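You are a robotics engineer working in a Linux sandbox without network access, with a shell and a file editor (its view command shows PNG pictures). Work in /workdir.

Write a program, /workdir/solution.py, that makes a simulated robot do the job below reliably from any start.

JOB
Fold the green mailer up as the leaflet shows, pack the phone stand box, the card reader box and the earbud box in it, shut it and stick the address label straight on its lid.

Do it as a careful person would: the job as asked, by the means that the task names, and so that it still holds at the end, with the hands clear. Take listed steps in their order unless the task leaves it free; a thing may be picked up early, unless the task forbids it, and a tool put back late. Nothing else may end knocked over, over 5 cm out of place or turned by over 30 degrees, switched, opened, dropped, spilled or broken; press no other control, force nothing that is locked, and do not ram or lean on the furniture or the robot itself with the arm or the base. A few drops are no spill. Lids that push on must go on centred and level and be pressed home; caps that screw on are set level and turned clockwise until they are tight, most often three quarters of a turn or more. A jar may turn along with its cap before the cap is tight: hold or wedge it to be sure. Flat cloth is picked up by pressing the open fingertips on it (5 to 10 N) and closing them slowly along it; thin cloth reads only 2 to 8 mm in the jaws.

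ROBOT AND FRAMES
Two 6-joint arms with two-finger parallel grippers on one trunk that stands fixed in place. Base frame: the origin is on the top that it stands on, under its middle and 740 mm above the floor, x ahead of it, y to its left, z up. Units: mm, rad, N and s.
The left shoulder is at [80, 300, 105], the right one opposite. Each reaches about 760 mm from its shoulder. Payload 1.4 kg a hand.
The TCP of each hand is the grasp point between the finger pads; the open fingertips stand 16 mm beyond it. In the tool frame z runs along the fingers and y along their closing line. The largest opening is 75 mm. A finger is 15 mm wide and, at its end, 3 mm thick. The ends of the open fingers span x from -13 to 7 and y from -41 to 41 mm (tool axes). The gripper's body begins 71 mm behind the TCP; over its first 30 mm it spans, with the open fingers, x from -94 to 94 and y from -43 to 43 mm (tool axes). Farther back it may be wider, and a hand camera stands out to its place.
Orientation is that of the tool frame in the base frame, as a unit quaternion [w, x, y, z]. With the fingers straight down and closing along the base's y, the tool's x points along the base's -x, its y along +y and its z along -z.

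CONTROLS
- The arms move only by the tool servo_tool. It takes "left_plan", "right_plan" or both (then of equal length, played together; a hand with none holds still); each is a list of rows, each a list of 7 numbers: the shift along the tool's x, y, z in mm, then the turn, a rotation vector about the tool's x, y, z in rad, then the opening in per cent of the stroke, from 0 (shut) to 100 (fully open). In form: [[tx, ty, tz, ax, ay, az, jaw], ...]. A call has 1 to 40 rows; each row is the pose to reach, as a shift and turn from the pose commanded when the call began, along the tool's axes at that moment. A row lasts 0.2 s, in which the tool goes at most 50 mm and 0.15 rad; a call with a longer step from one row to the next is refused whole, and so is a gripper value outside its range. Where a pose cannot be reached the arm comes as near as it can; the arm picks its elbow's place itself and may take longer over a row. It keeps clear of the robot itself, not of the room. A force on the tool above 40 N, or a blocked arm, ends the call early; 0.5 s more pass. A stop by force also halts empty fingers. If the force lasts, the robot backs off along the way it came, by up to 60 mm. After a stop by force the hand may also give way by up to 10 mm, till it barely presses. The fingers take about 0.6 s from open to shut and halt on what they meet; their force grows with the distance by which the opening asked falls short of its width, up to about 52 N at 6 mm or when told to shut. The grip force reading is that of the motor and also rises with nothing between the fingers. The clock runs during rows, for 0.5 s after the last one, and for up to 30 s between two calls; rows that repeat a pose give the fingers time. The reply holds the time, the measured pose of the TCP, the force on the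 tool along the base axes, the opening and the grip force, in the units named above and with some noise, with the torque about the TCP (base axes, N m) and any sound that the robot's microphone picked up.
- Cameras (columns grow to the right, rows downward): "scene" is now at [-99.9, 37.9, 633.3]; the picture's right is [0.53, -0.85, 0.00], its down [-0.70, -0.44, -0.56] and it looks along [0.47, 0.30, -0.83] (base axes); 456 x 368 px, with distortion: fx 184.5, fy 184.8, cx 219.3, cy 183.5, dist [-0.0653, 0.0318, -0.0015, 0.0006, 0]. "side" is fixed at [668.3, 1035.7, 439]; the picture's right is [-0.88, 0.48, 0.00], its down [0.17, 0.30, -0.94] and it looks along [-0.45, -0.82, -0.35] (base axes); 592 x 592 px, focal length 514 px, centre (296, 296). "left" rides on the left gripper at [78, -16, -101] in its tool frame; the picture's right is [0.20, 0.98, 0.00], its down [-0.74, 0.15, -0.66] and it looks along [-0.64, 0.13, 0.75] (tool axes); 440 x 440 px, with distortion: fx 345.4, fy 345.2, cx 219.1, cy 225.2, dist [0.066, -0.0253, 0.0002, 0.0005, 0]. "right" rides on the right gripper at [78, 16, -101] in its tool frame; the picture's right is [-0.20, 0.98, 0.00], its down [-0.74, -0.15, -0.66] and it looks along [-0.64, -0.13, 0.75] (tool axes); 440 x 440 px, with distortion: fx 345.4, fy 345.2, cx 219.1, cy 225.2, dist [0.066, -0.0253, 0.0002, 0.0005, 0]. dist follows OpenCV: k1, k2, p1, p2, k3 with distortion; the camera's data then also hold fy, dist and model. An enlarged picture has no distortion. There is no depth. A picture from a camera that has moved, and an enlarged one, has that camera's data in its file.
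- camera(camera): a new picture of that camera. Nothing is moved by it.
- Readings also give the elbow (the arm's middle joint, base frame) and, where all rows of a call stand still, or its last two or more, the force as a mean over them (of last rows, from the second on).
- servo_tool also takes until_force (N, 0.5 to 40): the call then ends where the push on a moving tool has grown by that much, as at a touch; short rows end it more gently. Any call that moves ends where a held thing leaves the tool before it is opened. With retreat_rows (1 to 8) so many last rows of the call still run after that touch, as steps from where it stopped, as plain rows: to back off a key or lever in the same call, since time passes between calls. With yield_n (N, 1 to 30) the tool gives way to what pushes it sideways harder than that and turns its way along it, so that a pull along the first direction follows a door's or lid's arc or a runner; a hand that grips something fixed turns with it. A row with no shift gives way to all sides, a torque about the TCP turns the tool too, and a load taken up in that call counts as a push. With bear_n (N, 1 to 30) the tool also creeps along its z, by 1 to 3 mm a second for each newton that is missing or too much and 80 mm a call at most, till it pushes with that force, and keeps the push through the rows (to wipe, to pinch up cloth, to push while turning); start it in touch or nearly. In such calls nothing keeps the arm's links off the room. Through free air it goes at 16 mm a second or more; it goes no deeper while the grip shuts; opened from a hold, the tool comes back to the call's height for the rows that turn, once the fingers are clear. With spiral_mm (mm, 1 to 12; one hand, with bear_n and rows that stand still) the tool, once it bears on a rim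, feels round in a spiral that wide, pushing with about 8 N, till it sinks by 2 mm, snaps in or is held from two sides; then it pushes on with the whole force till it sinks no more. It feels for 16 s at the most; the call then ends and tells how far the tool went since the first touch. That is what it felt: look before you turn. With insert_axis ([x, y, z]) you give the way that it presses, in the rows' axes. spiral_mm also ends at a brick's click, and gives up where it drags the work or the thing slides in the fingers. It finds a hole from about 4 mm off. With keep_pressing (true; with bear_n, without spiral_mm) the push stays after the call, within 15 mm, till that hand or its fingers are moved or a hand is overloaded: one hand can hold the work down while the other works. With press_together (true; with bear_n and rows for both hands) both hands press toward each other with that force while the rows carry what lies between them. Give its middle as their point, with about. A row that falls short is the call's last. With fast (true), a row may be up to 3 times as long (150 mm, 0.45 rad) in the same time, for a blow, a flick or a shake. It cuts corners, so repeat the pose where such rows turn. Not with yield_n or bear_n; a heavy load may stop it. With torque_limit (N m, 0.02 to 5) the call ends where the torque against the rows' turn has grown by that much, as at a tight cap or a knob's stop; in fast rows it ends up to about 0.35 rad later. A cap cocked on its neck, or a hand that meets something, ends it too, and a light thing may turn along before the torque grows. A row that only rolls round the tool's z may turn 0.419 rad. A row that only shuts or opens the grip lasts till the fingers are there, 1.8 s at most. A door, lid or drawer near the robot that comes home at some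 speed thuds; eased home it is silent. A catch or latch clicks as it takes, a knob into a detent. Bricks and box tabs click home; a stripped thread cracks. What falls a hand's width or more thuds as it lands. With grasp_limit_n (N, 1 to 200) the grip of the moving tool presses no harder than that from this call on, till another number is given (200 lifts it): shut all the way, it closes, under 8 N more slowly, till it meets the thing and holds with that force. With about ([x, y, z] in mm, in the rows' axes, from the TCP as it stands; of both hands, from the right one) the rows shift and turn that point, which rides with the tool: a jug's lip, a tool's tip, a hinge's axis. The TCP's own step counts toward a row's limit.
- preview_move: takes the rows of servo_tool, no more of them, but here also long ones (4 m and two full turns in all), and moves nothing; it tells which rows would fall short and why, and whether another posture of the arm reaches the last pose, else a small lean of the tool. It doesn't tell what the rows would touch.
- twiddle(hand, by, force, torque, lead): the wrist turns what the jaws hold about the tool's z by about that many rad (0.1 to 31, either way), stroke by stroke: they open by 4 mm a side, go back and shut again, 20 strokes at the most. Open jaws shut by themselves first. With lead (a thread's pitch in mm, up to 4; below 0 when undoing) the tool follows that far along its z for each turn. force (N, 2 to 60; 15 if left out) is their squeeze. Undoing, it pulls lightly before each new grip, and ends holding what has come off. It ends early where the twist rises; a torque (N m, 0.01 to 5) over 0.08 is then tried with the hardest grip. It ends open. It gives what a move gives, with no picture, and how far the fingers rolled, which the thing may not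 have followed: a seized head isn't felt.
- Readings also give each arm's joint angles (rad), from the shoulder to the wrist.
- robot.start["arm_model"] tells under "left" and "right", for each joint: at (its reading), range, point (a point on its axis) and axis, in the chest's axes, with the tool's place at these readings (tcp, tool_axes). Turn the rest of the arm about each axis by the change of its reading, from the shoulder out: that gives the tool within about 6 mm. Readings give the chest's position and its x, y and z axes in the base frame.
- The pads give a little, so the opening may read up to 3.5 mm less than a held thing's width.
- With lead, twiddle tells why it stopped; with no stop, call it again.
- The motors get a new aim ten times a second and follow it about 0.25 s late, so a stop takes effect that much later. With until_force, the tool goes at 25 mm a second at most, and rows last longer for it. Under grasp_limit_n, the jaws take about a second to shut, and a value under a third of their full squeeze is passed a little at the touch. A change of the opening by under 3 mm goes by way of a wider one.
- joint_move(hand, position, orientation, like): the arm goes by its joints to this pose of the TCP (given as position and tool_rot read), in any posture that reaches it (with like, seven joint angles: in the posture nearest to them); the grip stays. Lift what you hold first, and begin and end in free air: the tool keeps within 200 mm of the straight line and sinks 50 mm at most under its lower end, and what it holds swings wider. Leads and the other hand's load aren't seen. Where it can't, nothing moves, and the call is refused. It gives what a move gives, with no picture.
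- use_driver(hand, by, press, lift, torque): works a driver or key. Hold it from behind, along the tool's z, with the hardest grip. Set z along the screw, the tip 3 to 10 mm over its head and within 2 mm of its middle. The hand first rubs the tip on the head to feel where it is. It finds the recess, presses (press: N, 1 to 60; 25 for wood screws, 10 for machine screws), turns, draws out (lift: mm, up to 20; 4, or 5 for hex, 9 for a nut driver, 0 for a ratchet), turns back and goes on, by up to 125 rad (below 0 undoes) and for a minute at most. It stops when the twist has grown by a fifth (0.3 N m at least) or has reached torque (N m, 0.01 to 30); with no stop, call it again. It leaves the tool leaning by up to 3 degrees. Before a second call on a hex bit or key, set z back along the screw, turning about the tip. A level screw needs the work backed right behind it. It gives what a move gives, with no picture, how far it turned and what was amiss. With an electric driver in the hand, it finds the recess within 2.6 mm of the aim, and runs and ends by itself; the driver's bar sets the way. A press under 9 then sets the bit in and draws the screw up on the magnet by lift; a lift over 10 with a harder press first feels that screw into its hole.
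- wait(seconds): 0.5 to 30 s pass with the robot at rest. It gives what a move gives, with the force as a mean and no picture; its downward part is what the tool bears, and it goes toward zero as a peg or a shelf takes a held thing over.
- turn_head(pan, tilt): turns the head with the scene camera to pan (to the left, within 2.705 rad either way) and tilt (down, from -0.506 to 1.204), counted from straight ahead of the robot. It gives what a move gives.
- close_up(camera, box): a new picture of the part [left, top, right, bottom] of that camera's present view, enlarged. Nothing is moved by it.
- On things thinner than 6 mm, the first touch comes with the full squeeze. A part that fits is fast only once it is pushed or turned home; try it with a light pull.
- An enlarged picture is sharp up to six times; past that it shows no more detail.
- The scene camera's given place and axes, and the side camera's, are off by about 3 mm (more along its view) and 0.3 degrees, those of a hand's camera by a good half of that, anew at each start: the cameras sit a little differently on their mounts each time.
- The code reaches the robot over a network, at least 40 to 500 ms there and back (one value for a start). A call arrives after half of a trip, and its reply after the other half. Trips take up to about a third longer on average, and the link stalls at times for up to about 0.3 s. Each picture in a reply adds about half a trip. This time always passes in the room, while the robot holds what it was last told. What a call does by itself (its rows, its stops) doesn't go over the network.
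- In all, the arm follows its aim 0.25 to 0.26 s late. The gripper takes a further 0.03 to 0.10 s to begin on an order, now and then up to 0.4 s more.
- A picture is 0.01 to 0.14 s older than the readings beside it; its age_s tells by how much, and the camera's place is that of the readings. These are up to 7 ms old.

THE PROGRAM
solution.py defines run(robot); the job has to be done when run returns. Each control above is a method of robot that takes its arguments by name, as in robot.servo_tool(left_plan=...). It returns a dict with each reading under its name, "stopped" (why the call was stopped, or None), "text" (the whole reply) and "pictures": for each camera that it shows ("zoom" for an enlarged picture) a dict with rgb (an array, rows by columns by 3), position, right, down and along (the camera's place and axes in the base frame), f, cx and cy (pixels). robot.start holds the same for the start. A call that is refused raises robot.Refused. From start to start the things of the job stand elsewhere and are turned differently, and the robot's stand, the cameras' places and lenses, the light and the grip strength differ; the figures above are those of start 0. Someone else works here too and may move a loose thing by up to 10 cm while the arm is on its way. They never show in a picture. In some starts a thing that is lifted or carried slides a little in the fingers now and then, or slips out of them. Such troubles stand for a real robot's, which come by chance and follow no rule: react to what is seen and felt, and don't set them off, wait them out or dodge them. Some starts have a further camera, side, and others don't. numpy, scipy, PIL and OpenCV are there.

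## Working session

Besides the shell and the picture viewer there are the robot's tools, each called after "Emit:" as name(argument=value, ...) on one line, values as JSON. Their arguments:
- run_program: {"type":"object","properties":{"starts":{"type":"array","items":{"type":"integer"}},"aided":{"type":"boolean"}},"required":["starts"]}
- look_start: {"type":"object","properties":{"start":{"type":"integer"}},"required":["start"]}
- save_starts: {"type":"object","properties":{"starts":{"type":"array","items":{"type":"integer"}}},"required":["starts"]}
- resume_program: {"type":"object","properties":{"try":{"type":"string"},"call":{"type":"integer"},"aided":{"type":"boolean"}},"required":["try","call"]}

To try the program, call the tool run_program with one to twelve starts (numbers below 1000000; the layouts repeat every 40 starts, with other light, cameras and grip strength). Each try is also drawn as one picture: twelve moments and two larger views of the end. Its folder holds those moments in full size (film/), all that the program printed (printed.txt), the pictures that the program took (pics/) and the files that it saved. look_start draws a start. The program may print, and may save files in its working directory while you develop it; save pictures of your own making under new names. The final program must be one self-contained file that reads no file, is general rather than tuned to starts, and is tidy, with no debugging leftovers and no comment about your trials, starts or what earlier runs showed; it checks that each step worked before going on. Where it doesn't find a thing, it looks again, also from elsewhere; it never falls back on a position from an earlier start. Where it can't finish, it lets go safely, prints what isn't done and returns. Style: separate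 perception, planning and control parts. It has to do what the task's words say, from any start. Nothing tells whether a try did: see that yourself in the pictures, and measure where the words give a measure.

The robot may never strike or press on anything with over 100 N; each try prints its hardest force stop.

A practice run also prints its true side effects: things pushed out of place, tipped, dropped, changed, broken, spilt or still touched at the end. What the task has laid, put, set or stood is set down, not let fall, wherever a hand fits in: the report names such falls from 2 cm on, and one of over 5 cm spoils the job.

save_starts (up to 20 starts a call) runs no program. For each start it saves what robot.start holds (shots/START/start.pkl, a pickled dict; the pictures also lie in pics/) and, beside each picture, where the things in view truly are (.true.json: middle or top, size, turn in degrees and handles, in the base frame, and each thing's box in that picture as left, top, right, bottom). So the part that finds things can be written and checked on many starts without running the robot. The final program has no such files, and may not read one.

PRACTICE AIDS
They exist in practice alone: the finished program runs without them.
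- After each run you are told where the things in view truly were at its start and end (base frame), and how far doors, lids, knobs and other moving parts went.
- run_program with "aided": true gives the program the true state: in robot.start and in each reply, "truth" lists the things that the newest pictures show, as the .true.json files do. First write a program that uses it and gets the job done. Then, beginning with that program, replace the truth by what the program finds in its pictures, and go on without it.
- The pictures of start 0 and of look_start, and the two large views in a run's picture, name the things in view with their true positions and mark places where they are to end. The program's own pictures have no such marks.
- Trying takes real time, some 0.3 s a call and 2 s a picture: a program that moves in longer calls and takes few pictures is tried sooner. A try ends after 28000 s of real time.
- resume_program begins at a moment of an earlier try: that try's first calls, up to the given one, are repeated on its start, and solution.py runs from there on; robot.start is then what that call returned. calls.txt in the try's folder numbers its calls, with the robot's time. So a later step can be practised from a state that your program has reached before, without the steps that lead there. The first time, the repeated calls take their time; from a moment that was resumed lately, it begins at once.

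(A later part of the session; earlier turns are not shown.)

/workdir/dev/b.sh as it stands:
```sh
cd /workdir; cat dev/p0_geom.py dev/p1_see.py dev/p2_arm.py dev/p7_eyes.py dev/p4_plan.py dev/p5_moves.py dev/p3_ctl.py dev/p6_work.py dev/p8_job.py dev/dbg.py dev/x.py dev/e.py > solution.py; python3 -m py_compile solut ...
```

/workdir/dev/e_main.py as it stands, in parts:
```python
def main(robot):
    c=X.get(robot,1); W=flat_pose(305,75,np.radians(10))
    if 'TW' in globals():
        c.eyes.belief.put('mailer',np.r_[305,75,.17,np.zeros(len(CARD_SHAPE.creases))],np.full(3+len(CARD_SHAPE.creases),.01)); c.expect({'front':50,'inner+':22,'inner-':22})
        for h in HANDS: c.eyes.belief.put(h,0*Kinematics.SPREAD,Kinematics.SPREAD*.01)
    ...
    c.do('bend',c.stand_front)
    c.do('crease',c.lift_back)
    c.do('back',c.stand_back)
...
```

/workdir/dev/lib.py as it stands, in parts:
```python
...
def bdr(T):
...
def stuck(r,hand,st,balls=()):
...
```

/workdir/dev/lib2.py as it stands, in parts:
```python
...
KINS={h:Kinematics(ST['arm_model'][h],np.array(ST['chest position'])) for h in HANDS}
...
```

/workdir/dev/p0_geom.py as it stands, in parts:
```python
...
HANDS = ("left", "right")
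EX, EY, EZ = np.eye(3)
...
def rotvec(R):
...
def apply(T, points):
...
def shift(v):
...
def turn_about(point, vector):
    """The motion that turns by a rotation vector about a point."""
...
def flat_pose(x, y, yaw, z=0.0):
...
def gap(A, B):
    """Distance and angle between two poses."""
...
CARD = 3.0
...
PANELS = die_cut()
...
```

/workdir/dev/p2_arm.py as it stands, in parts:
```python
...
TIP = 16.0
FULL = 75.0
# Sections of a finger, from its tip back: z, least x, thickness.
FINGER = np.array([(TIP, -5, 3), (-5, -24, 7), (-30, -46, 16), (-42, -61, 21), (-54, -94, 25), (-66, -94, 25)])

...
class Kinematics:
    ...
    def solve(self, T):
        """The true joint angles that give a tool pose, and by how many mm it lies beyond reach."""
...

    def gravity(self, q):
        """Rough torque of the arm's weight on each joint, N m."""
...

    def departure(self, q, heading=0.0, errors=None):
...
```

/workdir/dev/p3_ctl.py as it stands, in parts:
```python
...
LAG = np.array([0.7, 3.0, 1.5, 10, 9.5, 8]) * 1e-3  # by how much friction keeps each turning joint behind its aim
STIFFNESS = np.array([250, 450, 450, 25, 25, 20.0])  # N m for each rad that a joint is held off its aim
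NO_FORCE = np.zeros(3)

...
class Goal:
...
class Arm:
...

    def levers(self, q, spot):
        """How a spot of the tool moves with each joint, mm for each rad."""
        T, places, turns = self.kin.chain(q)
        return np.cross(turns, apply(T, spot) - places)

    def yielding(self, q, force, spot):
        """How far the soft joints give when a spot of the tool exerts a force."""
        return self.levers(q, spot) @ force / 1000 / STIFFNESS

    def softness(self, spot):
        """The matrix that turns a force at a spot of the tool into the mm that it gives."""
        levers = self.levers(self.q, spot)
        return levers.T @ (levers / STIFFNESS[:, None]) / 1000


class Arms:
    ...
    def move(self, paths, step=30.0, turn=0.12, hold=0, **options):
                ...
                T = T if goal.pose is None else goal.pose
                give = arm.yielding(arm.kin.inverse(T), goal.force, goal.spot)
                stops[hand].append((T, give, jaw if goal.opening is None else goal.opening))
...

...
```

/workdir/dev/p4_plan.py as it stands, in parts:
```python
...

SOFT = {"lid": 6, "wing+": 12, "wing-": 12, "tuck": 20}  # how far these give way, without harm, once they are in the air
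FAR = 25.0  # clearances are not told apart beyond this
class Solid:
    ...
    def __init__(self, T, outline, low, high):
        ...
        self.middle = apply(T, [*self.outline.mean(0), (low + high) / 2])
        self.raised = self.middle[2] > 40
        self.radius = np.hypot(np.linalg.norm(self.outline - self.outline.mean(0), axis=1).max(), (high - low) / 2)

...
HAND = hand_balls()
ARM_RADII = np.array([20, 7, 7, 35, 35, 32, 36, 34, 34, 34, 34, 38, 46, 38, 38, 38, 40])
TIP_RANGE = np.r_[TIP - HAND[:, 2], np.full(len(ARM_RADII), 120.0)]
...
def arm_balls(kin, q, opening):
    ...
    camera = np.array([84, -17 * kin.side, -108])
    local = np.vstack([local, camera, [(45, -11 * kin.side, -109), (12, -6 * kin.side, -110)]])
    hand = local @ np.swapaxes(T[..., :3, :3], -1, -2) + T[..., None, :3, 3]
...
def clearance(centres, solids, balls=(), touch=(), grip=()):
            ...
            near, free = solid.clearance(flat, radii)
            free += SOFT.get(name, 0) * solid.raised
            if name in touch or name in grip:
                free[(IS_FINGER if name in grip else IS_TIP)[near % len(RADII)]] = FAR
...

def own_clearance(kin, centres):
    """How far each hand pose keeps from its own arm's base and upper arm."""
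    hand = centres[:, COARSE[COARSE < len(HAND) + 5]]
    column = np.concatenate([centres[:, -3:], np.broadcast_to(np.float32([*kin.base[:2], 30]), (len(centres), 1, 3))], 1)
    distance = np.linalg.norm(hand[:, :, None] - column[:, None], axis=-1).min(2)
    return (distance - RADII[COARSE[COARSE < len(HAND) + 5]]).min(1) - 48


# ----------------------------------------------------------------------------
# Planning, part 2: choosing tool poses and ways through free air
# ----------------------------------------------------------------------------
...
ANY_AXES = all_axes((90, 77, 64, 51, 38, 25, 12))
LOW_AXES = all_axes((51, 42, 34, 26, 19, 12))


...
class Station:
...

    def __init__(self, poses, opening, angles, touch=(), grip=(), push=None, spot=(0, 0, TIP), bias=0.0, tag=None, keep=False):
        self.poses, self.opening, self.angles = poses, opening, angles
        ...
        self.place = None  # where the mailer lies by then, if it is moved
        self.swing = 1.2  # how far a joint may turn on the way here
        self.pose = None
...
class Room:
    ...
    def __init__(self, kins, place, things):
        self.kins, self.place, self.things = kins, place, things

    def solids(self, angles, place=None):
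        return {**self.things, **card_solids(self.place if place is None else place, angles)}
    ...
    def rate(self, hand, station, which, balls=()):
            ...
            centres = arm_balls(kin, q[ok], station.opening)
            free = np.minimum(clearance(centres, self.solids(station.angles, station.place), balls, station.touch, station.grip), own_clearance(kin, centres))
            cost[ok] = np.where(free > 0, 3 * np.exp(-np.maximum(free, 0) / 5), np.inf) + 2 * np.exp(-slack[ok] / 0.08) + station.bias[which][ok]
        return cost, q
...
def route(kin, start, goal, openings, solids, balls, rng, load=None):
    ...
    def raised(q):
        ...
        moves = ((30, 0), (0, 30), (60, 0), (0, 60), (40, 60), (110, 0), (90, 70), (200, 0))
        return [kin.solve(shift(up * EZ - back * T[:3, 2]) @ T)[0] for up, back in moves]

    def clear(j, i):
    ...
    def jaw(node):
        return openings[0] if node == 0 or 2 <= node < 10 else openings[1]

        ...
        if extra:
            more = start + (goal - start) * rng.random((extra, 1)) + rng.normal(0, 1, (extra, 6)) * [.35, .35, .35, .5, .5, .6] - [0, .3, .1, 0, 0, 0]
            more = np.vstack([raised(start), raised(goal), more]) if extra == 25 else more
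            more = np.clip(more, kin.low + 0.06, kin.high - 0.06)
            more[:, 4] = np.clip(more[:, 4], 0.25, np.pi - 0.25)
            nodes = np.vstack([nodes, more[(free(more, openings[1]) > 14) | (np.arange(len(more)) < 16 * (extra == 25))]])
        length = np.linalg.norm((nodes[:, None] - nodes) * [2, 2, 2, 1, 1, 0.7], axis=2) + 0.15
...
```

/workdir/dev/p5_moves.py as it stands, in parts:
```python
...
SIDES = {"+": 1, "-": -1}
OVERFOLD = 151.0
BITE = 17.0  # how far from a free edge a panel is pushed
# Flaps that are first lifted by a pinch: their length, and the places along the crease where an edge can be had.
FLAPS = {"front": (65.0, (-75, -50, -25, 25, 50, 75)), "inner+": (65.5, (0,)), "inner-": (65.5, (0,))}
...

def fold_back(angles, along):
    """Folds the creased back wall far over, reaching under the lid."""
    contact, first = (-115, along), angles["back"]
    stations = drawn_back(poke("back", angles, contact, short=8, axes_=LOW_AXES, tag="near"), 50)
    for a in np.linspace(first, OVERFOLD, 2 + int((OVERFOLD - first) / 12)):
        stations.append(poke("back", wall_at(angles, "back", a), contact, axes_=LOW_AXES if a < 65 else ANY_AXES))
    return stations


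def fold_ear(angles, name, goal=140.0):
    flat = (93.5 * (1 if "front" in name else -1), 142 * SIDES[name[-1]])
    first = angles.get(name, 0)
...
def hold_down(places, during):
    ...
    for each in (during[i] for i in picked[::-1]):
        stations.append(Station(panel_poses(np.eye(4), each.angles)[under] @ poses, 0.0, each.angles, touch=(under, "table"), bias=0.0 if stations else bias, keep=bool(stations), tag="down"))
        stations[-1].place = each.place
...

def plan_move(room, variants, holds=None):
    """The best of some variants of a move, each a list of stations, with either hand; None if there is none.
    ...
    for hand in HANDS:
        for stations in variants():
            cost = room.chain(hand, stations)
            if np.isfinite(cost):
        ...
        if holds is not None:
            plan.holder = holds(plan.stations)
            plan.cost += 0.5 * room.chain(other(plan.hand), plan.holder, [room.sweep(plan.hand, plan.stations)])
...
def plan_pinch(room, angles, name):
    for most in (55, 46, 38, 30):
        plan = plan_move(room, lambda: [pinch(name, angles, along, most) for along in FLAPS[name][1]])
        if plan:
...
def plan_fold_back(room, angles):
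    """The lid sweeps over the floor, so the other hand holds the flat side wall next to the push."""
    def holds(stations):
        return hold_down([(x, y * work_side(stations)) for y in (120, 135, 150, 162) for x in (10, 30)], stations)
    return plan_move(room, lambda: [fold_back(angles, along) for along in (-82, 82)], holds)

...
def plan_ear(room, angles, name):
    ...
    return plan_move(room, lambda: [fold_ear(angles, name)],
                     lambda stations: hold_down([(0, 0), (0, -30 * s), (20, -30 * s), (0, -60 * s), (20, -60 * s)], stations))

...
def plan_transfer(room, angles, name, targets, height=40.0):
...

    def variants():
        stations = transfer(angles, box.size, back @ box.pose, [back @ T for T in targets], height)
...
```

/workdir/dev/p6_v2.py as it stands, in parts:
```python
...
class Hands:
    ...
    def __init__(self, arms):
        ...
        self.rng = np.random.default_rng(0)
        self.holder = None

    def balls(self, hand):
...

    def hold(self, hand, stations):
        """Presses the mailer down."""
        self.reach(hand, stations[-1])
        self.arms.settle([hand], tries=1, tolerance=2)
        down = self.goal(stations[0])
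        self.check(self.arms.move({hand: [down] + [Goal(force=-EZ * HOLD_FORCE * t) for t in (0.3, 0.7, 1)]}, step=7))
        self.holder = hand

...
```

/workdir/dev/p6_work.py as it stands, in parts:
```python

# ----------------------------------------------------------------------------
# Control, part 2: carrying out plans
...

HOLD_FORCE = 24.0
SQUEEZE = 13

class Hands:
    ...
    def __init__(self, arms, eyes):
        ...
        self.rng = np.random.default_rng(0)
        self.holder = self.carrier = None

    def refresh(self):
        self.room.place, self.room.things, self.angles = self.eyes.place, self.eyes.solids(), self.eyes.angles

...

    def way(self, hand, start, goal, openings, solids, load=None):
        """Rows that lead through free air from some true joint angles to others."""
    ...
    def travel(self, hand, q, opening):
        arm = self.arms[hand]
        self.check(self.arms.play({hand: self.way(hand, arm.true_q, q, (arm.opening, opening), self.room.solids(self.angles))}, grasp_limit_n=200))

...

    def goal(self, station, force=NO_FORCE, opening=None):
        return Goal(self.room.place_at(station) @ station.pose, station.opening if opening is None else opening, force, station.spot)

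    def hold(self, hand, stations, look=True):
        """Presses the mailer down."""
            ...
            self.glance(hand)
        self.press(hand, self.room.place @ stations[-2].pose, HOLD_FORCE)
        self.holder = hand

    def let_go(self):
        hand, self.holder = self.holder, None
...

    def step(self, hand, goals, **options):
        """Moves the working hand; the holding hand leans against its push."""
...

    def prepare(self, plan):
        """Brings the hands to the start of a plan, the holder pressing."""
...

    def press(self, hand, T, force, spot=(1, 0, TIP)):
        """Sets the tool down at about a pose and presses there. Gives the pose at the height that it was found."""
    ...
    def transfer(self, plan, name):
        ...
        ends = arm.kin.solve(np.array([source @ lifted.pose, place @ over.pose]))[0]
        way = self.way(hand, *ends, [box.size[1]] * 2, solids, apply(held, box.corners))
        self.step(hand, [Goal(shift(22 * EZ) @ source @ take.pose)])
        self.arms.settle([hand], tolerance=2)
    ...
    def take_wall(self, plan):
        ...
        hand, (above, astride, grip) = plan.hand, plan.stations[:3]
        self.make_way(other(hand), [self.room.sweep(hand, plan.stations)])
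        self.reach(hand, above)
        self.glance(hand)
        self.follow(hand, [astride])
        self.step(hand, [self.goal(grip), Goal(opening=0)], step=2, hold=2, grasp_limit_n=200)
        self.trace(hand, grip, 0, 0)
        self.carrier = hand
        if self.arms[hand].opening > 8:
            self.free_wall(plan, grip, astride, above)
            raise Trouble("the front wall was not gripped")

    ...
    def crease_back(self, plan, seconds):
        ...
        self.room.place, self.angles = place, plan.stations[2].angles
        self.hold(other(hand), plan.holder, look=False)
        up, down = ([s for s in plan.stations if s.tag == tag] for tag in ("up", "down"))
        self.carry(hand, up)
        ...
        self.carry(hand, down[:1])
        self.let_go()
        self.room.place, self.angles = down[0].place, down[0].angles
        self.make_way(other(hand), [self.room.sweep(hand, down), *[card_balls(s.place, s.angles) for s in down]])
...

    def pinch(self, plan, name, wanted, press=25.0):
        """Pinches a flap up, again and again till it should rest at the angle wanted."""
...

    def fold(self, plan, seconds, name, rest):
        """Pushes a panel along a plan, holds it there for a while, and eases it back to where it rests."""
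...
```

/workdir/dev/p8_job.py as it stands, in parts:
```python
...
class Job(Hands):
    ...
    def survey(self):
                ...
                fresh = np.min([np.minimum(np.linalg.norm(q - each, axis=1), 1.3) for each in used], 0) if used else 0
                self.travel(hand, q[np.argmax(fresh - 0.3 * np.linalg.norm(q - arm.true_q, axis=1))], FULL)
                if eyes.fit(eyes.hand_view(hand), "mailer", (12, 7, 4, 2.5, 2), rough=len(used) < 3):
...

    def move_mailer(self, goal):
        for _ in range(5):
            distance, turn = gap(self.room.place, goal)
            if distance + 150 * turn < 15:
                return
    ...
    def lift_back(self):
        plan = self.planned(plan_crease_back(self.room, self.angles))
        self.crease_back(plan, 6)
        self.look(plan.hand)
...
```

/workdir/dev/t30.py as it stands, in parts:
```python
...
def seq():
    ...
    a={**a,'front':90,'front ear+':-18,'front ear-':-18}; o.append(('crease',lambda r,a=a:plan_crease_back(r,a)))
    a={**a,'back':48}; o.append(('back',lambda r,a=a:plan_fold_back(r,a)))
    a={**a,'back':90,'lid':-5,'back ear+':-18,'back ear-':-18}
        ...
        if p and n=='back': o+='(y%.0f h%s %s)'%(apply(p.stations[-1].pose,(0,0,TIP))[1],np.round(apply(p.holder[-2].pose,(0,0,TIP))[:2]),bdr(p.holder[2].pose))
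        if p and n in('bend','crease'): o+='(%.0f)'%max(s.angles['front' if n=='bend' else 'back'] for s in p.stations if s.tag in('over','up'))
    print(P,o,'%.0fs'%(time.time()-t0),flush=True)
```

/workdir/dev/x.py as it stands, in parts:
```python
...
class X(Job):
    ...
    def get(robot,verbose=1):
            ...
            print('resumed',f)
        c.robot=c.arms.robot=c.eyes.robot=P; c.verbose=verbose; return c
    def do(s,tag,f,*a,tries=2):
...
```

```bash
cd /workdir; python3 - <<'E'
def sub(p,pairs):
    s=open(p).read()
    for a,b in pairs:
        assert a in s,(p,a)
        s=s.replace(a,b)
    open(p,'w').write(s)
def between(p,a,b,new):
    s=open(p).read(); i=s.index(a); j=s.index(b,i) if b else len(s); open(p,'w').write(s[:i]+new+s[j:])
open('dev/ed.py','w').write('''def sub(p,*pairs):
    p='/workdir/dev/'+p; s=open(p).read()
    for a,b in pairs:
        assert a in s,(p,a)
        s=s.replace(a,b)
    open(p,'w').write(s)
def between(p,a,b,new):
    p='/workdir/dev/'+p; s=open(p).read(); i=s.index(a); j=s.index(b,i+1) if b else len(s); open(p,'w').write(s[:i]+new+s[j:])
''')
import sys; sys.path.insert(0,'dev'); from ed import *
sub('p2_arm.py',('FULL = 75.0\n','FULL = 75.0\nSTIFFNESS = np.array([250, 450, 450, 25, 25, 20.0])  # N m for each rad that a joint is held off its aim\n'),
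('''    def gravity(self, q):''','''    def levers(self, q, spot):
        """How a spot of the tool moves with each joint, mm for each rad."""
        T, places, turns = self.chain(q)
        return np.cross(turns, (T[..., :3, :] @ np.r_[spot, 1])[..., None, :] - places)

    def yielding(self, q, force, spot):
        """How far the soft joints give when a spot of the tool exerts a force."""
        return self.levers(q, spot) @ force / 1000 / STIFFNESS

    def gravity(self, q):'''))
between('p3_ctl.py','    def levers(self','    def softness','')
sub('p3_ctl.py',('STIFFNESS = np.array([250, 450, 450, 25, 25, 20.0])  # N m for each rad that a joint is held off its aim\n',''),('self.levers(self.q, spot)','self.kin.levers(self.q, spot)'),('arm.yielding(','arm.kin.yielding('))
between('p4_plan.py','def own_clearance','# ------','''def own_clearance(kin, centres):
    """How far each hand pose keeps from its own arm's foot plate and upper arm."""
    mine = COARSE[COARSE < len(HAND) + 5]
    plate = np.float32([(kin.base[0] + 5, kin.base[1] + y, 20) for y in np.linspace(-130, 130, 7)])
    column = np.concatenate([centres[:, -4:], np.broadcast_to(plate, (len(centres), *plate.shape))], 1)
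    distance = np.linalg.norm(centres[:, mine, None] - column[:, None], axis=-1) - np.float32([42, 42, 42, 62] + [44] * len(plate))
    return (distance.min(2) - RADII[mine]).min(1)


''')
sub('p4_plan.py',('''        self.swing = 1.2''','''        self.press = 0.0  # how hard the fingertips are pressed down
        self.swing = 1.2'''),
('''            free = np.minimum(clearance(centres, self.solids(station.angles, station.place), balls, station.touch, station.grip), own_clearance(kin, centres))
''','''            free = clearance(centres, self.solids(station.angles, station.place), balls, station.touch, station.grip)
            if station.press:
                centres = arm_balls(kin, q[ok] + kin.yielding(q[ok], -station.press * EZ, station.spot), station.opening)
            free = np.minimum(free, own_clearance(kin, centres) - self.caution)
'''),
('''        self.kins, self.place, self.things = kins, place, things
''','''        self.kins, self.place, self.things = kins, place, things
        self.caution = 0.0  # how much more room the hands leave their own arms
'''),
('''    def __init__(self, poses, opening, angles, touch=(), grip=(), push=None, spot=(0, 0, TIP), bias=0.0, tag=None, keep=False):''','''    def __init__(self, poses, opening, angles, touch=(), grip=(), push=None, spot=(0, 0, TIP), bias=0.0, tag=None, keep=False, press=0.0):'''),
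('self.press = 0.0  #','self.press = press  #'),
('''        return [kin.solve(shift(up * EZ - back * T[:3, 2]) @ T)[0] for up, back in moves]
''','''        swung = [q + np.eye(6)[0] * turn for turn in (-0.9, -0.45, 0.45, 0.9)]
        return [kin.solve(shift(up * EZ - back * T[:3, 2]) @ T)[0] for up, back in moves] + swung
'''),('2 <= node < 10','2 <= node < 14'),('< 16 * (extra == 25)','< 24 * (extra == 25)'),
('''            more = start + (goal - start) * rng.random((extra, 1)) + rng.normal(0, 1, (extra, 6)) * [.35, .35, .35, .5, .5, .6] - [0, .3, .1, 0, 0, 0]
''','''            more = start + (goal - start) * np.clip(rng.uniform(-0.3, 1.3, (extra, 1)), 0, 1)
            more += rng.uniform(0.3, 1.3, (extra, 1)) * (rng.normal(0, 1, (extra, 6)) * [.45, .35, .35, .5, .5, .6] - [0, .3, .1, 0, 0, 0])
'''))
sub('p5_moves.py',('''at(0, CARD, opening, keep=True, tag="down")] + \\
        [at(roll, CARD, length + 4, keep=True, tag="lift") for''','''at(0, CARD, opening, keep=True, tag="down", press=PRESS)] + \\
        [at(roll, CARD, length + 4, keep=True, tag="lift", press=PRESS) for'''),
('OVERFOLD = 151.0\n','OVERFOLD = 151.0\nPRESS = 25.0  # N with which the card is held on the table\n'),
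('keep=bool(stations), tag="down"))','keep=bool(stations), tag="down", press=PRESS))'))
between('p6_work.py','    def pinch(self','    def fold(self','''    def pinch(self, plan, name, wanted):
        """Pinches a flap up, again and again till it should rest at the angle wanted."""
        hand, arm = plan.hand, self.arms[plan.hand]
        self.prepare(plan)
        _, near, _, down, *lift = plan.stations
        self.follow(hand, [near])
        first, length = -1 if lift[-1].pose[2, 1] > 0 else 1, FLAPS[name][0]
        axis, most = self.room.place[:3, :3] @ PANELS[name].axis, np.degrees(gap(down.pose, lift[-1].pose)[1])
        T, corners = self.room.place @ down.pose, tip_corners(down.opening, first)
        inner = corners[apply(T, corners)[:, 2] < apply(T, corners)[:, 2].min() + 1].mean(0)
        middle = inner * [1, 0, 1]
        seated = self.press(hand, turn_about(apply(T, inner), -axis * CARD / down.opening) @ T, PRESS, middle)
        seated = turn_about(apply(seated, middle), axis * (rotvec(arm.pose[:3, :3] @ seated[:3, :3].T) @ axis)) @ seated
        rest, held = self.angles.get(name, 0) + self.angles.get("top" + name[-1], 0), True
        pivot = by_crease = apply(seated, inner)

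        def rolled(angle, width, opening=None, share=1.0, press=PRESS):
            """The hand rolled about the inner fingertip, which bears that share more of the push than the outer one."""
            spot = inner + first * (width - down.opening) / 2 * EY
            T = turn_about(pivot, axis * np.radians(angle)) @ seated
            return Goal(shift(pivot - apply(T, spot)) @ T, opening, -press * EZ, middle + (spot - middle) * share)

        def holds(goals, squeeze, **options):
            why = self.arms.move({hand: goals}, turn=0.1, grasp_limit_n=squeeze, **options)
            if why: print("   ", why[:90])
            self.trace(hand, down, 0, np.degrees(rotvec(arm.pose[:3, :3] @ seated[:3, :3].T) @ axis))
            return not why and arm.opening > (42 if rest < 10 else 8)

        for _ in range(4):
            reach, flat, roll = length * np.cos(np.radians(rest)), rest < 10, 3
            held = holds([rolled(3 * t, reach + 3, 0, t) for t in [0, 0, 0, *np.linspace(0, 1, 28 if flat else 6)]], 7)
            if held and flat:
                held = holds([rolled(a, arm.opening, share=t) for a, t in ((1.5, 0.5), (0, 0), (-1, -0.3))], 7, hold=3)
                pivot = pivot * EZ + apply(arm.pose, inner + first * (arm.opening + 2 - down.opening) / 2 * EY) * [1, 1, 0]
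                held = held and holds([rolled(a, arm.opening + 2, share=t) for a, t in ((-1, -0.3), (-1, -0.3), (0, 0.3), (1, 1))], SQUEEZE)
            if held:
                roll = most
                held = holds([rolled(a, arm.opening + 2) for a in np.linspace(4, most, 13)], SQUEEZE if flat else 11, hold=6)
            if held:
                rest = max(rest, rest_after(most - 10 + np.degrees(np.arccos(min((arm.opening + 5.5) / length, 1)))))
            self.arms.move({hand: [rolled(roll, FULL, FULL, press=PRESS / 2), rolled(3, FULL, press=0)]}, step=6, turn=0.1, grasp_limit_n=200)
            if not held or rest >= wanted:
                break
            pivot = by_crease - 2 * self.room.place[:3, :3] @ outward(name)
            self.step(hand, [Goal(shift(5 * EZ) @ arm.aim), Goal(shift(5 * EZ) @ rolled(3, FULL).pose), rolled(0, FULL, share=0, press=0)])
        self.step(hand, [Goal(shift(-65 * arm.aim[:3, 2]) @ arm.aim)], step=12)
        self.expect({name: rest}, 8 if held else 30, slip=4)

''')
sub('p6_work.py',('HOLD_FORCE = 24.0\n',''),('HOLD_FORCE','PRESS'),
('self.step(hand, [self.goal(grip), Goal(opening=0)], step=2, hold=2, grasp_limit_n=200)','self.carrier = hand\n        self.step(hand, [self.goal(grip, opening=8), self.goal(grip, opening=0)], step=2, hold=3, grasp_limit_n=200)'),
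('''        self.trace(hand, grip, 0, 0)
        self.carrier = hand
        if self.arms[hand].opening > 8:
            self.free_wall(plan, grip, astride, above)
''','''        self.trace(hand, grip, 0, 0)
        if not 0.8 < self.arms[hand].opening < 8:
'''),
('''        self.carrier = None
        self.step(plan.hand, [self.goal(grip, opening=CARD), self.goal(off)], step=2)
        self.step(plan.hand, [self.goal(above)])
''','''        self.step(plan.hand, [self.goal(grip, opening=8), self.goal(off)], step=2)
        self.step(plan.hand, [self.goal(above)])
        self.carrier = None
'''),
('''    def step(self, hand, goals''','''    def come_free(self):
        """After trouble: lets go of the mailer where it is and draws the hands back along their fingers."""
        self.let_go()
        hand, self.carrier = self.carrier, None
        if hand:
            self.arms.move({hand: [Goal(opening=45)]}, hold=3, grasp_limit_n=200)
        for hand in HANDS:
            arm = self.arms[hand]
            if arm.tip[2] < 75:
                self.arms.move({hand: [Goal(shift(-60 * arm.aim[:3, 2]) @ arm.aim)]}, step=12)

    def step(self, hand, goals'''))
between('p6_work.py','    def way(self','    def goal(self','''    def way(self, hand, start, goal, openings, solids, balls, load=None):
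        """Rows that lead through free air from some true joint angles to others, or None."""
        kin = self.arms[hand].kin
        way = route(kin, start, goal, openings, solids, balls, self.rng, load)
        return way and [(stop - kin.departure(stop - kin.errors[:6]), np.zeros(6), jaw if load is None else 0) for stop, jaw in way]

    def travel(self, *orders, extra=None):
        """Takes the first of some orders for which the ways are free; each is a list of hand, true joint angles and opening."""
        solids = {**self.room.solids(self.angles), **(extra or {})}
        for legs in orders:
            now, ways = {hand: (self.arms[hand].true_q, self.arms[hand].opening) for hand in HANDS}, []
            for hand, q, opening in legs:
                balls = coarse(arm_balls(self.arms[other(hand)].kin, *now[other(hand)]))
                ways.append({hand: self.way(hand, now[hand][0], q, (now[hand][1], opening), solids, [balls])})
                now[hand] = q, opening
                if not ways[-1][hand]:
                    break
            else:
                for way in ways:
                    self.check(self.arms.play(way, grasp_limit_n=200))
                return
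        raise Trouble("there is no free way for the hands")

    def leg(self, hand, station):
        return hand, self.arms[hand].kin.solve(self.room.place @ station.pose)[0], station.opening

    def legs_aside(self, hand, balls):
        """The leg that takes a hand clear of some balls, if it is not."""
        arm = self.arms[hand]
        if clearance(arm_balls(arm.kin, arm.true_q[None], arm.opening), {}, balls, ("table",))[0] > 20:
            return []
        q = np.column_stack([*grid(np.linspace(-1.6, 0.6, 12), (-0.2, 0.1, 0.4), (0.9, 1.3), (0.6, 1.1), [np.pi / 2], [0.0])])
        free = clearance(arm_balls(arm.kin, q, arm.opening), self.room.solids(self.angles), [*balls, self.balls(other(hand))])
        return [(hand, q[np.argmin(np.abs(q - arm.true_q) @ [3, 1, 1, 1, 1, 1] - free)], arm.jaw)]

    def make_way(self, hand, balls):
        self.travel(self.legs_aside(hand, balls))

    def passage(self, leg):
        """The balls that an arm passes through on the straight way to a leg's end, with room to spare."""
        arm = self.arms[leg[0]]
        return coarse(arm_balls(arm.kin, np.linspace(arm.true_q, leg[1], 6), arm.opening)) + [0, 0, 0, 15]

    def prepare(self, plan):
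        """Brings the hands to the start of a plan, the holder pressing."""
        work, idle = self.leg(plan.hand, plan.stations[0]), other(plan.hand)
        if plan.holder:
            hold = self.leg(idle, plan.holder[-1])
            self.travel(self.legs_aside(plan.hand, [self.passage(hold)]) + [hold, work], self.legs_aside(idle, [self.passage(work)]) + [work, hold])
            self.glance(idle)
            self.hold(idle, plan.holder)
        else:
            self.travel(self.legs_aside(idle, [self.passage(work), self.room.sweep(plan.hand, plan.stations)]) + [work])

''')
between('p6_work.py','    def hold(self','    def let_go','''    def hold(self, hand, stations):
        """Presses the mailer down."""
        self.holder = None
        self.press(hand, self.room.place @ stations[-2].pose, PRESS)
        self.holder = hand

''')
s=open('dev/p6_work.py').read(); i=s.rindex('    def prepare(self, plan)'); j=s.index('    def press(self'); open('dev/p6_work.py','w').write(s[:i]+s[j:])
sub('p6_work.py',('''        self.holder = None
        self.press(hand''','''        self.press(hand'''),
('''[box.size[1]] * 2, solids, apply(held, box.corners))
''','''[box.size[1]] * 2, solids, [self.balls(other(hand))], apply(held, box.corners))
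        if not way:
            raise Trouble(f"there is no free way for the {name}")
'''),
('''        self.make_way(other(hand), [self.room.sweep(hand, plan.stations)])
        self.reach(hand, above)
''','''        self.prepare(Plan(0, hand, plan.stations))
'''),
('''        self.hold(other(hand), plan.holder, look=False)
''','''        self.travel([self.leg(other(hand), plan.holder[-1])])
        self.hold(other(hand), plan.holder)
'''),
('''def travel(self, *orders, extra=None):''','''def travel(self, *orders):'''),('{**self.room.solids(self.angles), **(extra or {})}','self.room.solids(self.angles)'))
sub('p8_job.py',('''                self.let_go()
''','''                self.come_free()
                self.room.caution += 8 * ("robot's body" in str(trouble))
'''),('self.travel(hand, q[np.argmax(fresh - 0.3 * np.linalg.norm(q - arm.true_q, axis=1))], FULL)','self.travel([(hand, q[np.argmax(fresh - 0.3 * np.linalg.norm(q - arm.true_q, axis=1))], FULL)])'),
('distance + 150 * turn < 15','distance + 150 * turn < 30'))
s=open('dev/t30.py').read()
s=s.replace("    a={**a,'back':48}","    o+=[('qi'+t,lambda r,t=t:plan_pinch(r,{'front':90,'front ear+':-25,'front ear-':-25},'inner'+t)) for t in '-+']\n    a={**a,'back':48}").replace("        if p and n in('bend'","        if p and n[:2] in('pi','qi'): o+='(%.0f)'%p.stations[-1].angles['inner'+n[-1]]\n        if p and n in('bend'")
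open('dev/t30.py','w').write(s)
E
cd dev; export MALLOC_TRIM_THRESHOLD_=1000000000 MALLOC_MMAP_THRESHOLD_=1000000000
python3 t30.py "[(300,75,10),(320,75,10),(320,40,10),(320,100,25),(300,40,25)]" pi qi bend crease back > /tmp/a.txt & python3 t30.py "[(300,0,0),(320,0,0),(320,40,-10),(335,75,10),(335,40,0)]" pi qi bend crease back; wait; cat /tmp/a.txt
```

```text
(300, 0, 0)  pi-:r0.7(58) pi+:l0.7(58) bend:l0.2(145) crease:r0.6(95) qi-:r1.2(33) qi+:l1.2(33) back:l1.2(y-83 h[  30. -136.] (72,77,-36)) 18s
(320, 0, 0)  pi-:r0.7(58) pi+:l0.7(58) bend:-- crease:r0.7(95) qi-:r1.2(33) qi+:l1.2(33) back:l1.2(y-83 h[  11. -150.] (98,64,-72)) 10s
(320, 40, -10)  pi-:r1.0(49) pi+:l0.5(58) bend:r0.4(153) crease:r0.7(80) qi-:r1.2(33) qi+:l1.2(33) back:l1.5(y-83 h[  11. -135.] (90,51,-108)) 14s
(335, 75, 10)  pi-:r0.8(58) pi+:l0.6(58) bend:l0.2(149) crease:r0.6(80) qi-:l1.8(41) qi+:l1.2(33) back:l0.9(y-83 h[  30. -121.] (72,77,-36)) 11s
(335, 40, 0)  pi-:r0.9(58) pi+:l0.6(58) bend:-- crease:l0.6(95) qi-:l2.0(41) qi+:l1.2(33) back:r0.7(y83 h[ 30. 121.] (-72,77,36)) 15s
(300, 75, 10)  pi-:r0.8(58) pi+:l0.9(58) bend:l0.2(153) crease:r0.4(65) qi-:l1.1(58) qi+:-- back:l1.2(y-83 h[  30. -136.] (72,77,-36)) 18s
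(320, 75, 10)  pi-:r0.8(58) pi+:l0.6(58) bend:l0.3(153) crease:r2.6(95) qi-:l1.7(41) qi+:l1.3(33) back:l1.0(y-83 h[  30. -121.] (72,77,-36)) 21s
(320, 40, 10)  pi-:r0.6(58) pi+:l0.7(58) bend:l0.3(153) crease:r0.6(80) qi-:r1.2(33) qi+:l1.2(33) back:l0.7(y-83 h[  30. -121.] (72,77,-36)) 10s
(320, 100, 25)  pi-:r0.6(58) pi+:l0.7(49) bend:l0.2(153) crease:r0.8(80) qi-:r1.2(33) qi+:-- back:l0.7(y-83 h[  30. -121.] (72,77,-36)) 6s
(300, 40, 25)  pi-:r0.5(58) pi+:l0.8(49) bend:l0.2(153) crease:r1.0(80) qi-:r1.2(33) qi+:l1.4(33) back:l0.8(y-83 h[  30. -121.] (72,77,-36)) 14s
```

```bash
cd /workdir; python3 - <<'E'
import sys; sys.path.insert(0,'dev'); from ed import *
sub('p8_job.py',('def move_mailer(self, goal):','def move_mailer(self, goal, tolerance=30):'),('150 * turn < 30','150 * turn < tolerance'))
sub('x.py',("c.verbose=verbose; return c","c.verbose=verbose; c.room.__dict__.setdefault('caution',0); return c"))
s=open('dev/e_main.py').read().replace('flat_pose(305,75,','flat_pose(322,70,').replace("np.r_[305,75,","np.r_[322,70,").replace("    c.do('crease'","    c.do('slide2',c.move_mailer,W,10)\n    c.do('crease'")
open('dev/e.py','w').write(s)
E
sh dev/b.sh;  export MALLOC_TRIM_THRESHOLD_=1000000000 MALLOC_MMAP_THRESHOLD_=1000000000; timeout 570 python3 dev/tw.py 18 "angles={'front':50,'inner+':22,'inner-':22}" "place=flat_pose(322,70,.17)" items=False errors=False ; cut -c1-150 /tmp/tw/log.txt | tail -n +15 | grep -v '^ *[~^]*$'| head -90
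```

```text
Trouble('there is no free way for the hands')
sim 74s real 47s calls 23 peak 34N hits {}
  down [  4 -51 114] e [-63  -1  86] f0 l0.0 w2.9 g52 [-4  1  0] M[-21  -1] y-1 t47 front=79 back=47
  down [ 61 -50  28] e [-1  0  0] f0 l0.0 w2.9 g52 [ 0 -2  0] M[-1  0] y-0 t0 front=90 back=43
DONE crease call 34 t=74 [319.  69.] 9 front=85 back=43 top+=2 inner+=23 top-=2 inner-=23
PLAN right 1.6 b30 d19 -> b16 d25 hold [  30. -151.]b-1 d77
stand_back: there is no free way for the hands
PLAN right 1.6 b30 d19 -> b16 d25 hold [  30. -151.]b-1 d77
stand_back: there is no free way for the hands
Traceback (most recent call last):
  File "solution.py", line 2093, in fold
    self.prepare(plan)
  File "solution.py", line 1867, in prepare
    self.travel(self.legs_aside(plan.hand, [self.passage(hold)]) + [hold, work], self.legs_aside(idle, [self.passage(work)]) + [work, hold])
  File "solution.py", line 1840, in travel
    raise Trouble("there is no free way for the hands")
solution.Trouble: there is no free way for the hands
```

```bash
cd /workdir; cat > dev/t31.py <<'E'
from lib2 import *
r=Room(KINS,flat_pose(319,69,np.radians(9)),{})
for b in (38,43,48):
  a={'front':90,'back':b,'inner+':22,'inner-':22,'front ear+':-25,'front ear-':-25}
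  for hand,s in (('left',1),('right',-1)):
    o=''
    for al in (-82,-50,-20,20,82):
        st=fold_back(a,al*s); c=r.chain(hand,st); o+=' %d:%s'%(al*s,'%.1f%s'%(c,bdr(st[1].pose)) if np.isfinite(c) else 'x%d'%r.stuck)
    print(b,hand,o)
st=fold_back(a|{'back':43},-82); r.chain('left',st); print(stuck(r,'left',st))
E
cd dev; python3 t31.py
```

```text
38 left  -82:x4 -50:x4 -20:x4 20:x4 82:x10
38 right  82:x4 50:x4 20:x4 -20:x4 -82:1.7(68,51,-126)
43 left  -82:x5 -50:x5 -20:x5 20:x5 82:1.8(-67,51,126)
43 right  82:x5 50:x5 20:x5 -20:x5 -82:0.8(30,19,90)
48 left  -82:0.8(0,26,-72) -50:0.6(0,26,-90) -20:1.0(-45,19,-90) 20:x4 82:x4
48 right  82:0.8(0,26,90) 50:0.7(0,26,90) 20:0.6(0,26,90) -20:0.8(45,19,90) -82:0.6(31,26,90)
at 5/13 (2 left: (-90,51,108)(-90,51,126)): ok:2(3) lid:23(-1) back:3(-1)
```

```bash
cd /workdir; cat > dev/t31.py <<'E'
from lib2 import *
r=Room(KINS,flat_pose(319,69,np.radians(9)),{})
a={'front':90,'back':43,'inner+':22,'inner-':22,'front ear+':-25,'front ear-':-25}
for h,al in (('left',-82),('left',-20),('right',20)):
  st=fold_back(a,al); r.chain(h,st); print(stuck(r,h,st),[len(t[0]) for t in r.trail],[round(s.angles['back']) for s in st])
E
cd dev; python3 t31.py
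```

```text
at 5/13 (2 left: (-90,51,108)(-90,51,126)): ok:2(3) lid:23(-1) back:3(-1) [28, 1, 2, 2, 2] [43, 43, 43, 54, 65, 75, 86, 97, 108, 119, 129, 140, 151]
at 5/13 (2 left: (-90,51,108)(-90,51,126)): ok:2(3) lid:22(-1) back:4(-1) [31, 2, 3, 2, 2] [43, 43, 43, 54, 65, 75, 86, 97, 108, 119, 129, 140, 151]
at 5/13 (2 left: (90,51,-108)(90,51,-126)): lid:22(-1) ok:2(3) back:4(-1) [39, 2, 3, 2, 2] [43, 43, 43, 54, 65, 75, 86, 97, 108, 119, 129, 140, 151]
```

```bash
cd /workdir; python3 - <<'E'
import sys; sys.path.insert(0,'dev'); from ed import *
between('p5_moves.py','def fold_back(angles','def fold_ear','''def fold_back(angles, along):
    """Folds the creased back wall far over by pushing on the lid just beyond its crease; the lid leads a little."""
    contact, first = (-146, along), angles["back"]
    stations = drawn_back(poke("lid", angles, contact, short=8, tag="near"), 50)
    for a in np.linspace(first, OVERFOLD, 2 + int((OVERFOLD - first) / 12)):
        lead = min(0.22 * min(a - first, 9 + 0.46 * a), 2.1 * (OVERFOLD - a))
        stations.append(poke("lid", {**wall_at(angles, "back", a), "lid": lead}, contact))
    return stations


''')
sub('p4_plan.py',('LOW_AXES = all_axes((51, 42, 34, 26, 19, 12))\n',''))
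sub('p5_moves.py',('''        for stations in variants():
''','''        for stations in variants(side_of(room, hand)):
'''),('holds(plan.stations)','holds(plan.stations, side_of(room, plan.hand))'),
('''def plan_move(room''','''def side_of(room, hand):
    """On which side of the mailer a hand works when the arms do not cross."""
    return np.sign(room.kins[hand].side * room.place[1, 1])


def plan_move(room'''),('lambda: [','lambda side: ['),('lambda stations:','lambda stations, side:'),('def holds(stations)','def holds(stations, side)'),('def variants():','def variants(side):'),
('lambda side: [roll_side(angles, tag, side) for side in (1, -1)]','lambda side: [roll_side(angles, tag, finger) for finger in (1, -1)]'),
('(x, y * work_side(stations)) for y in (120','(x, -side * y) for y in (120'),('fold_back(angles, along) for along in (-82, 82)','fold_back(angles, -side * along) for along in (78, 45)'))
s=open('dev/t30.py').read().replace("a={**a,'back':48}","a={**a,'back':int(os.environ.get('B',40))}"); open('dev/t30.py','w').write(s)
E
cd dev; export MALLOC_TRIM_THRESHOLD_=1000000000 MALLOC_MMAP_THRESHOLD_=1000000000
python3 t30.py "[(300,75,10),(320,75,10),(320,40,10),(320,100,25),(300,40,25)]" back > /tmp/a.txt & B=32 python3 t30.py "[(300,0,0),(320,0,0),(320,75,10),(335,75,10),(335,40,0)]" back; wait; cat /tmp/a.txt
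```

```text
(300, 0, 0)  back:-- 1s
(320, 0, 0)  back:-- 1s
(320, 75, 10)  back:-- 1s
(335, 75, 10)  back:-- 1s
(335, 40, 0)  back:-- 1s
(300, 75, 10)  back:-- 1s
(320, 75, 10)  back:l1.1(y-78 h[  11. -150.] (68,51,-108)) 16s
(320, 40, 10)  back:l0.9(y-78 h[  11. -135.] (68,51,-108)) 15s
(320, 100, 25)  back:l1.0(y-78 h[  11. -135.] (68,51,-108)) 4s
(300, 40, 25)  back:-- 1s
```

```bash
cd /workdir; sed -i 's/self.crease_back(plan, 6)/self.crease_back(plan, 14)/' dev/p8_job.py; sh dev/b.sh;  export MALLOC_TRIM_THRESHOLD_=1000000000 MALLOC_MMAP_THRESHOLD_=1000000000; timeout 570 python3 dev/tw.py 18 "angles={'front':50,'inner+':22,'inner-':22}" "place=flat_pose(322,70,.17)" items=False errors=False ; cut -c1-150 /tmp/tw/log.txt | tail -n +17 | grep -v '^ *[~^]*$'| awk '!/^   \[/ || NR%2' | head -90
```

```text
Trouble('there is no free way for the hands')
sim 225s real 99s calls 100 peak 38N hits {('left rod', 'tuck'): 20.6, ('left camera', 'tuck'): 12.6, ('left rail', 'wing-'): 2.0, ('left lump', 'front ear-'): 1.0, ('left body', 'front'): 0.5, ('left rail', 'front ear-'): 1.3, ('right camera', 'lid'): 0.3}
DONE crease call 34 t=74 [319.  69.] 9 front=85 back=43 top+=2 inner+=23 top-=2 inner-=23
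PLAN left 1.0 b0 d38 -> b0 d77 hold [  11. -150.]b90 d51
  feel -0.1
   see left False 0/0 err [-2  0] 0.6
  near [-134  -78   47] e [0 0 0] f0 l0.0 w-0.1 g52 [-3 -2  7] M[ 3 -1] y-1 t0 back=64 lid=-7 tuck=-72 top-=5
   [-118  -77   63] e [ 0  1 -3] f1 l1.6 w-0.1 g52 [-2  2  2] M[ 4 -1] y-1 t0 back=70 lid=-7 tuck=-72 top-=4
   [-86 -78  84] e [1 0 1] f2 l-1.4 w-0.1 g52 [-4  4  4] M[9 0] y-2 t0 back=77 lid=-6 tuck=-74 top-=4
   [-53 -81  89] e [ 1 -3  3] f1 l0.1 w-0.1 g52 [-3 -1 13] M[9 0] y-3 t0 back=96 lid=2 tuck=-76 top-=4
   [-19 -82  80] e [ 3 -4  3] f2 l0.0 w-0.1 g52 [ 2  2 11] M[10  0] y-3 t0 back=122 lid=-10 tuck=-77 top-=4
   [  4 -83  58] e [-1 -5  4] f4 l4.2 w-0.1 g52 [-1  3 17] M[11  0] y-3 t0 back=148 lid=-35 tuck=-77 top-=4
   [  7 -82  52] e [-4 -4  6] f18 l7.2 w-0.1 g52 [-15   1  41] M[11  0] y-3 t0 back=152 lid=-33 tuck=-77 top-=4
   [  7 -82  50] e [-4 -4  5] f18 l6.0 w-0.1 g52 [-13  -3  26] M[12  0] y-3 t0 back=152 lid=-32 tuck=-79 top-=4
   see left False 0/0 err [-12  -2] 1.2
DONE back call 66 t=122 [330.  71.] 8 front=85 back=83 lid=-18 tuck=-54 inner+=23 top-=4 inner-=23
PLAN right 1.4 b90 d38 -> b45 d51 hold [ 0. 29.]b-72 d77
turn_ear: there is no free way for the hands
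PLAN right 1.4 b90 d38 -> b45 d51 hold [ 0. 29.]b-72 d77
   see left False 0/49 err [ -65 -101] 2.8
  feel 0.2
   [  57 -142   34] e [0 0 0] f0 l-0.0 w-0.1 g52 [-1  1  0] M[76 91] y-3 t70 back=70 lid=12 tuck=-38 wing-=-7
   [  31 -126   36] e [0 0 0] f0 l0.3 w-0.1 g52 [ 0  2 -1] M[76 91] y-3 t70 back=70 lid=12 tuck=-38 outer-=3 inner-=26 wing-=-7
   [  21 -100   37] e [-1 -2 -1] f0 l2.2 w-0.1 g52 [-2 -5  0] M[76 91] y-3 t70 back=70 lid=12 tuck=-38 outer-=3 top-=23 inner-=41 wing-=-7
   [ 31 -68  37] e [-3  3  1] f3 l1.0 w-0.1 g52 [-3 -4  3] M[81 91] y-3 t66 back=66 lid=12 tuck=-38 top-=59 inner-=62 wing-=-7
   see right False 0/94 err [ -62 -100] -0.6
   see scene False 7/294 err [ -62 -100] -0.6
DONE front ear- call 87 t=155 [331.  71.] 8 front=81 back=77 tuck=-38 inner+=22 outer-=3 top-=30 inner-=32 wing-=-7
PLAN right 1.3 b45 d51 -> b90 d38 hold [-0. -1.]b-98 d64
   see left False 0/76 err [-71 -63] 7.0
  feel 0.2
   [ -76 -142   31] e [0 0 0] f0 l0.0 w-0.1 g52 [-4 -1 -1] M[76 52] y-7 t71 front=81 back=71 lid=12 fe-=-5
   [ -42 -136   40] e [6 1 3] f0 l-5.9 w-0.1 g52 [ 1 -2  9] M[100  50] y-7 t45 front=81 back=44 lid=12 fe-=-4 top-=33 inner-=37
   [ -31 -114   41] e [-2 -1 -1] f0 l1.5 w-0.1 g52 [-4 -4  2] M[103  50] y-6 t41 front=81 back=40 lid=12 fe-=-4 top-=37 inner-=39
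   [-33 -83  42] e [-3  0  1] f1 l-1.4 w-0.1 g52 [-3  0  0] M[100  51] y-6 t45 front=81 back=45 lid=12 fe-=-4 top-=49 inner-=51
   [-38 -73  39] e [-1 -1  0] f0 l-0.3 w-0.1 g52 [ 2 -3  4] M[96 52] y-6 t50 front=81 back=49 lid=12 fe-=-4 outer-=5 top-=52 inner-=52
   see right False 0/115 err [-95 -66] 6.2
   see scene False 9/344 err [-95 -66] 6.2
DONE back ear- call 107 t=185 [331.  71.] 8 front=81 back=50 lid=-2 tuck=-37 inner+=22 fe-=-4 top-=29 inner-=31 wing-=-7
PLAN left 1.2 b-108 d38 -> b-54 d38 hold [1. 0.]b0 d77
   see right False 0/55 err [-28 -53] -9.3
  feel 1.9
   [ 80 144  28] e [ 5  3 -4] f4 l5.7 w-0.1 g52 [3 3 1] M[31 50] y11 t4 front=91 lid=-6
   [ 46 140  34] e [ 1  3 -2] f8 l2.7 w-0.1 g52 [ 7 10 -1] M[17 52] y19 t4 front=111 back=54 lid=-6
   [ 30 111  43] e [ 3 -2  3] f8 l-1.3 w-0.1 g52 [ 2  7 -1] M[14 51] y21 t0 front=130 lid=-7
   [37 83 43] e [8 1 4] f4 l-3.0 w-0.1 g52 [2 5 4] M[14 50] y21 t0 front=133 lid=-7
   [47 72 44] e [10  2  6] f0 l-5.7 w-0.1 g52 [3 4 2] M[14 50] y21 t0 front=128 lid=-7
   [47 72 44] e [10  1  6] f0 l-6.0 w-0.1 g52 [3 0 0] M[14 50] y21 t0 front=128 lid=-7
   see left False 0/52 err [ 34 -31] -31.2
DONE front ear+ call 131 t=222 [297. 102.] 39 front=82 back=53 lid=-7 tuck=-37 inner+=22 top-=28 inner-=31 wing-=-7
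PLAN left 1.3 b-65 d64 -> b-90 d51 hold [1. 0.]b0 d77
turn_ear: there is no free way for the hands
PLAN left 1.3 b0 d77 -> b-90 d51 hold [1. 0.]b0 d77
turn_ear: there is no free way for the hands
Traceback (most recent call last):
  File "solution.py", line 2098, in fold
    self.prepare(plan)
  File "solution.py", line 1872, in prepare
    self.travel(self.legs_aside(plan.hand, [self.passage(hold)]) + [hold, work], self.legs_aside(idle, [self.passage(work)]) + [work, hold])
  File "solution.py", line 1845, in travel
    raise Trouble("there is no free way for the hands")
solution.Trouble: there is no free way for the hands
```

```bash
cd /workdir; python3 - <<'E'
import sys; sys.path.insert(0,'dev'); from ed import *
between('p4_plan.py','SOFT = {','FAR =','')
sub('p4_plan.py',('            free += SOFT.get(name, 0) * solid.raised\n',''),('        self.raised = self.middle[2] > 40\n',''),
('ARM_RADII = np.array([20, 7, 7, 35,','ARM_RADII = np.array([20, 7, 7, 7, 7, 35,'),
('local = np.vstack([local, camera, [(45, -11 * kin.side, -109), (12, -6 * kin.side, -110)]])','local = np.vstack([local, camera, np.linspace((56, -13 * kin.side, -109), (2, -5 * kin.side, -110), 4)])'),('len(HAND) + 5','len(HAND) + 7'))
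E
cd dev; export MALLOC_TRIM_THRESHOLD_=1000000000 MALLOC_MMAP_THRESHOLD_=1000000000
B=45 python3 t30.py "[(320,75,10),(320,40,10),(320,100,25),(335,75,10)]" back crease fe be curl roll > /tmp/a.txt & B=45 python3 t30.py "[(335,40,0),(350,75,10),(335,20,10),(310,40,10)]" back crease fe be curl roll; wait; cat /tmp/a.txt
```

```text
(335, 40, 0)  bend:-- crease:l0.6(95) back:-- fe-:r1.7 be-:r1.4 fe+:l1.7 be+:l1.4 curl-:r0.5 roll-:-- curl+:l1.4 roll+:-- 14s
(350, 75, 10)  bend:l0.2(145) crease:r0.5(80) back:-- fe-:r1.8 be-:r1.3 fe+:l1.6 be+:l1.5 curl-:r0.4 roll-:-- curl+:l0.7 roll+:-- 11s
(335, 20, 10)  bend:l0.2(149) crease:r0.6(80) back:-- fe-:r1.8 be-:r1.3 fe+:l1.5 be+:l1.5 curl-:r0.4 roll-:-- curl+:l0.5 roll+:-- 10s
(310, 40, 10)  bend:l0.3(153) crease:l1.0(95) back:-- fe-:r1.7 be-:r1.4 fe+:l1.4 be+:l1.6 curl-:r0.4 roll-:-- curl+:l0.5 roll+:-- 9s
(320, 75, 10)  bend:l0.3(153) crease:r2.6(95) back:-- fe-:r1.7 be-:r1.3 fe+:l1.5 be+:l1.6 curl-:r0.4 roll-:-- curl+:l0.9 roll+:-- 14s
(320, 40, 10)  bend:l0.3(153) crease:r0.6(80) back:-- fe-:r1.7 be-:r1.3 fe+:l1.5 be+:l1.5 curl-:r0.4 roll-:-- curl+:l0.5 roll+:-- 10s
(320, 100, 25)  bend:l0.2(153) crease:r0.8(80) back:-- fe-:-- be-:r1.3 fe+:l1.4 be+:-- curl-:r0.5 roll-:-- curl+:l0.5 roll+:-- 9s
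(335, 75, 10)  bend:l0.2(149) crease:r0.6(80) back:-- fe-:r1.7 be-:r1.3 fe+:l1.6 be+:l1.5 curl-:r0.4 roll-:-- curl+:l0.8 roll+:-- 10s
```

```bash
cd /workdir/dev; export MALLOC_TRIM_THRESHOLD_=1000000000 MALLOC_MMAP_THRESHOLD_=1000000000
DBG=1 B=45 python3 t30.py "[(320,60,10)]" back roll | cut -c1-260
```

```text
   left actor at 1/12 (10 left: (0,38,-18)(-90,38,72)(-115,12,72)): tuck:5(-7) lid:4(-6) back:1(-18)
   left actor at 1/12 (6 left: (-90,38,72)(-115,12,72)(-33,64,162)): lid:2(-16) back:1(-18) tuck:3(-7)
   right actor at 1/12 (5 left: (90,38,-72)(115,12,-72)(33,64,-162)): lid:2(-16) back:1(-18) tuck:2(-9)
   right actor at 1/12 (6 left: (90,38,-72)(43,12,126)(33,64,-162)): lid:2(-16) tuck:4(-7)
   left actor at 0: reach:27(0)
   left actor at 0: reach:27(0)
   right actor at 4/12 (11 left: (78,49,-99)(102,49,-81)(78,49,-99)): wing-:11(-6)
   right actor at 0: J6:27(0)
   left actor at 0: J6:27(0)
   left actor at 9/12 (1 left: (-170,74,11)): front:1(-2)
   right actor at 0: reach:27(0)
   right actor at 0: reach:27(0)
(320, 60, 10)  back:-- roll-:-- roll+:-- 1s
```

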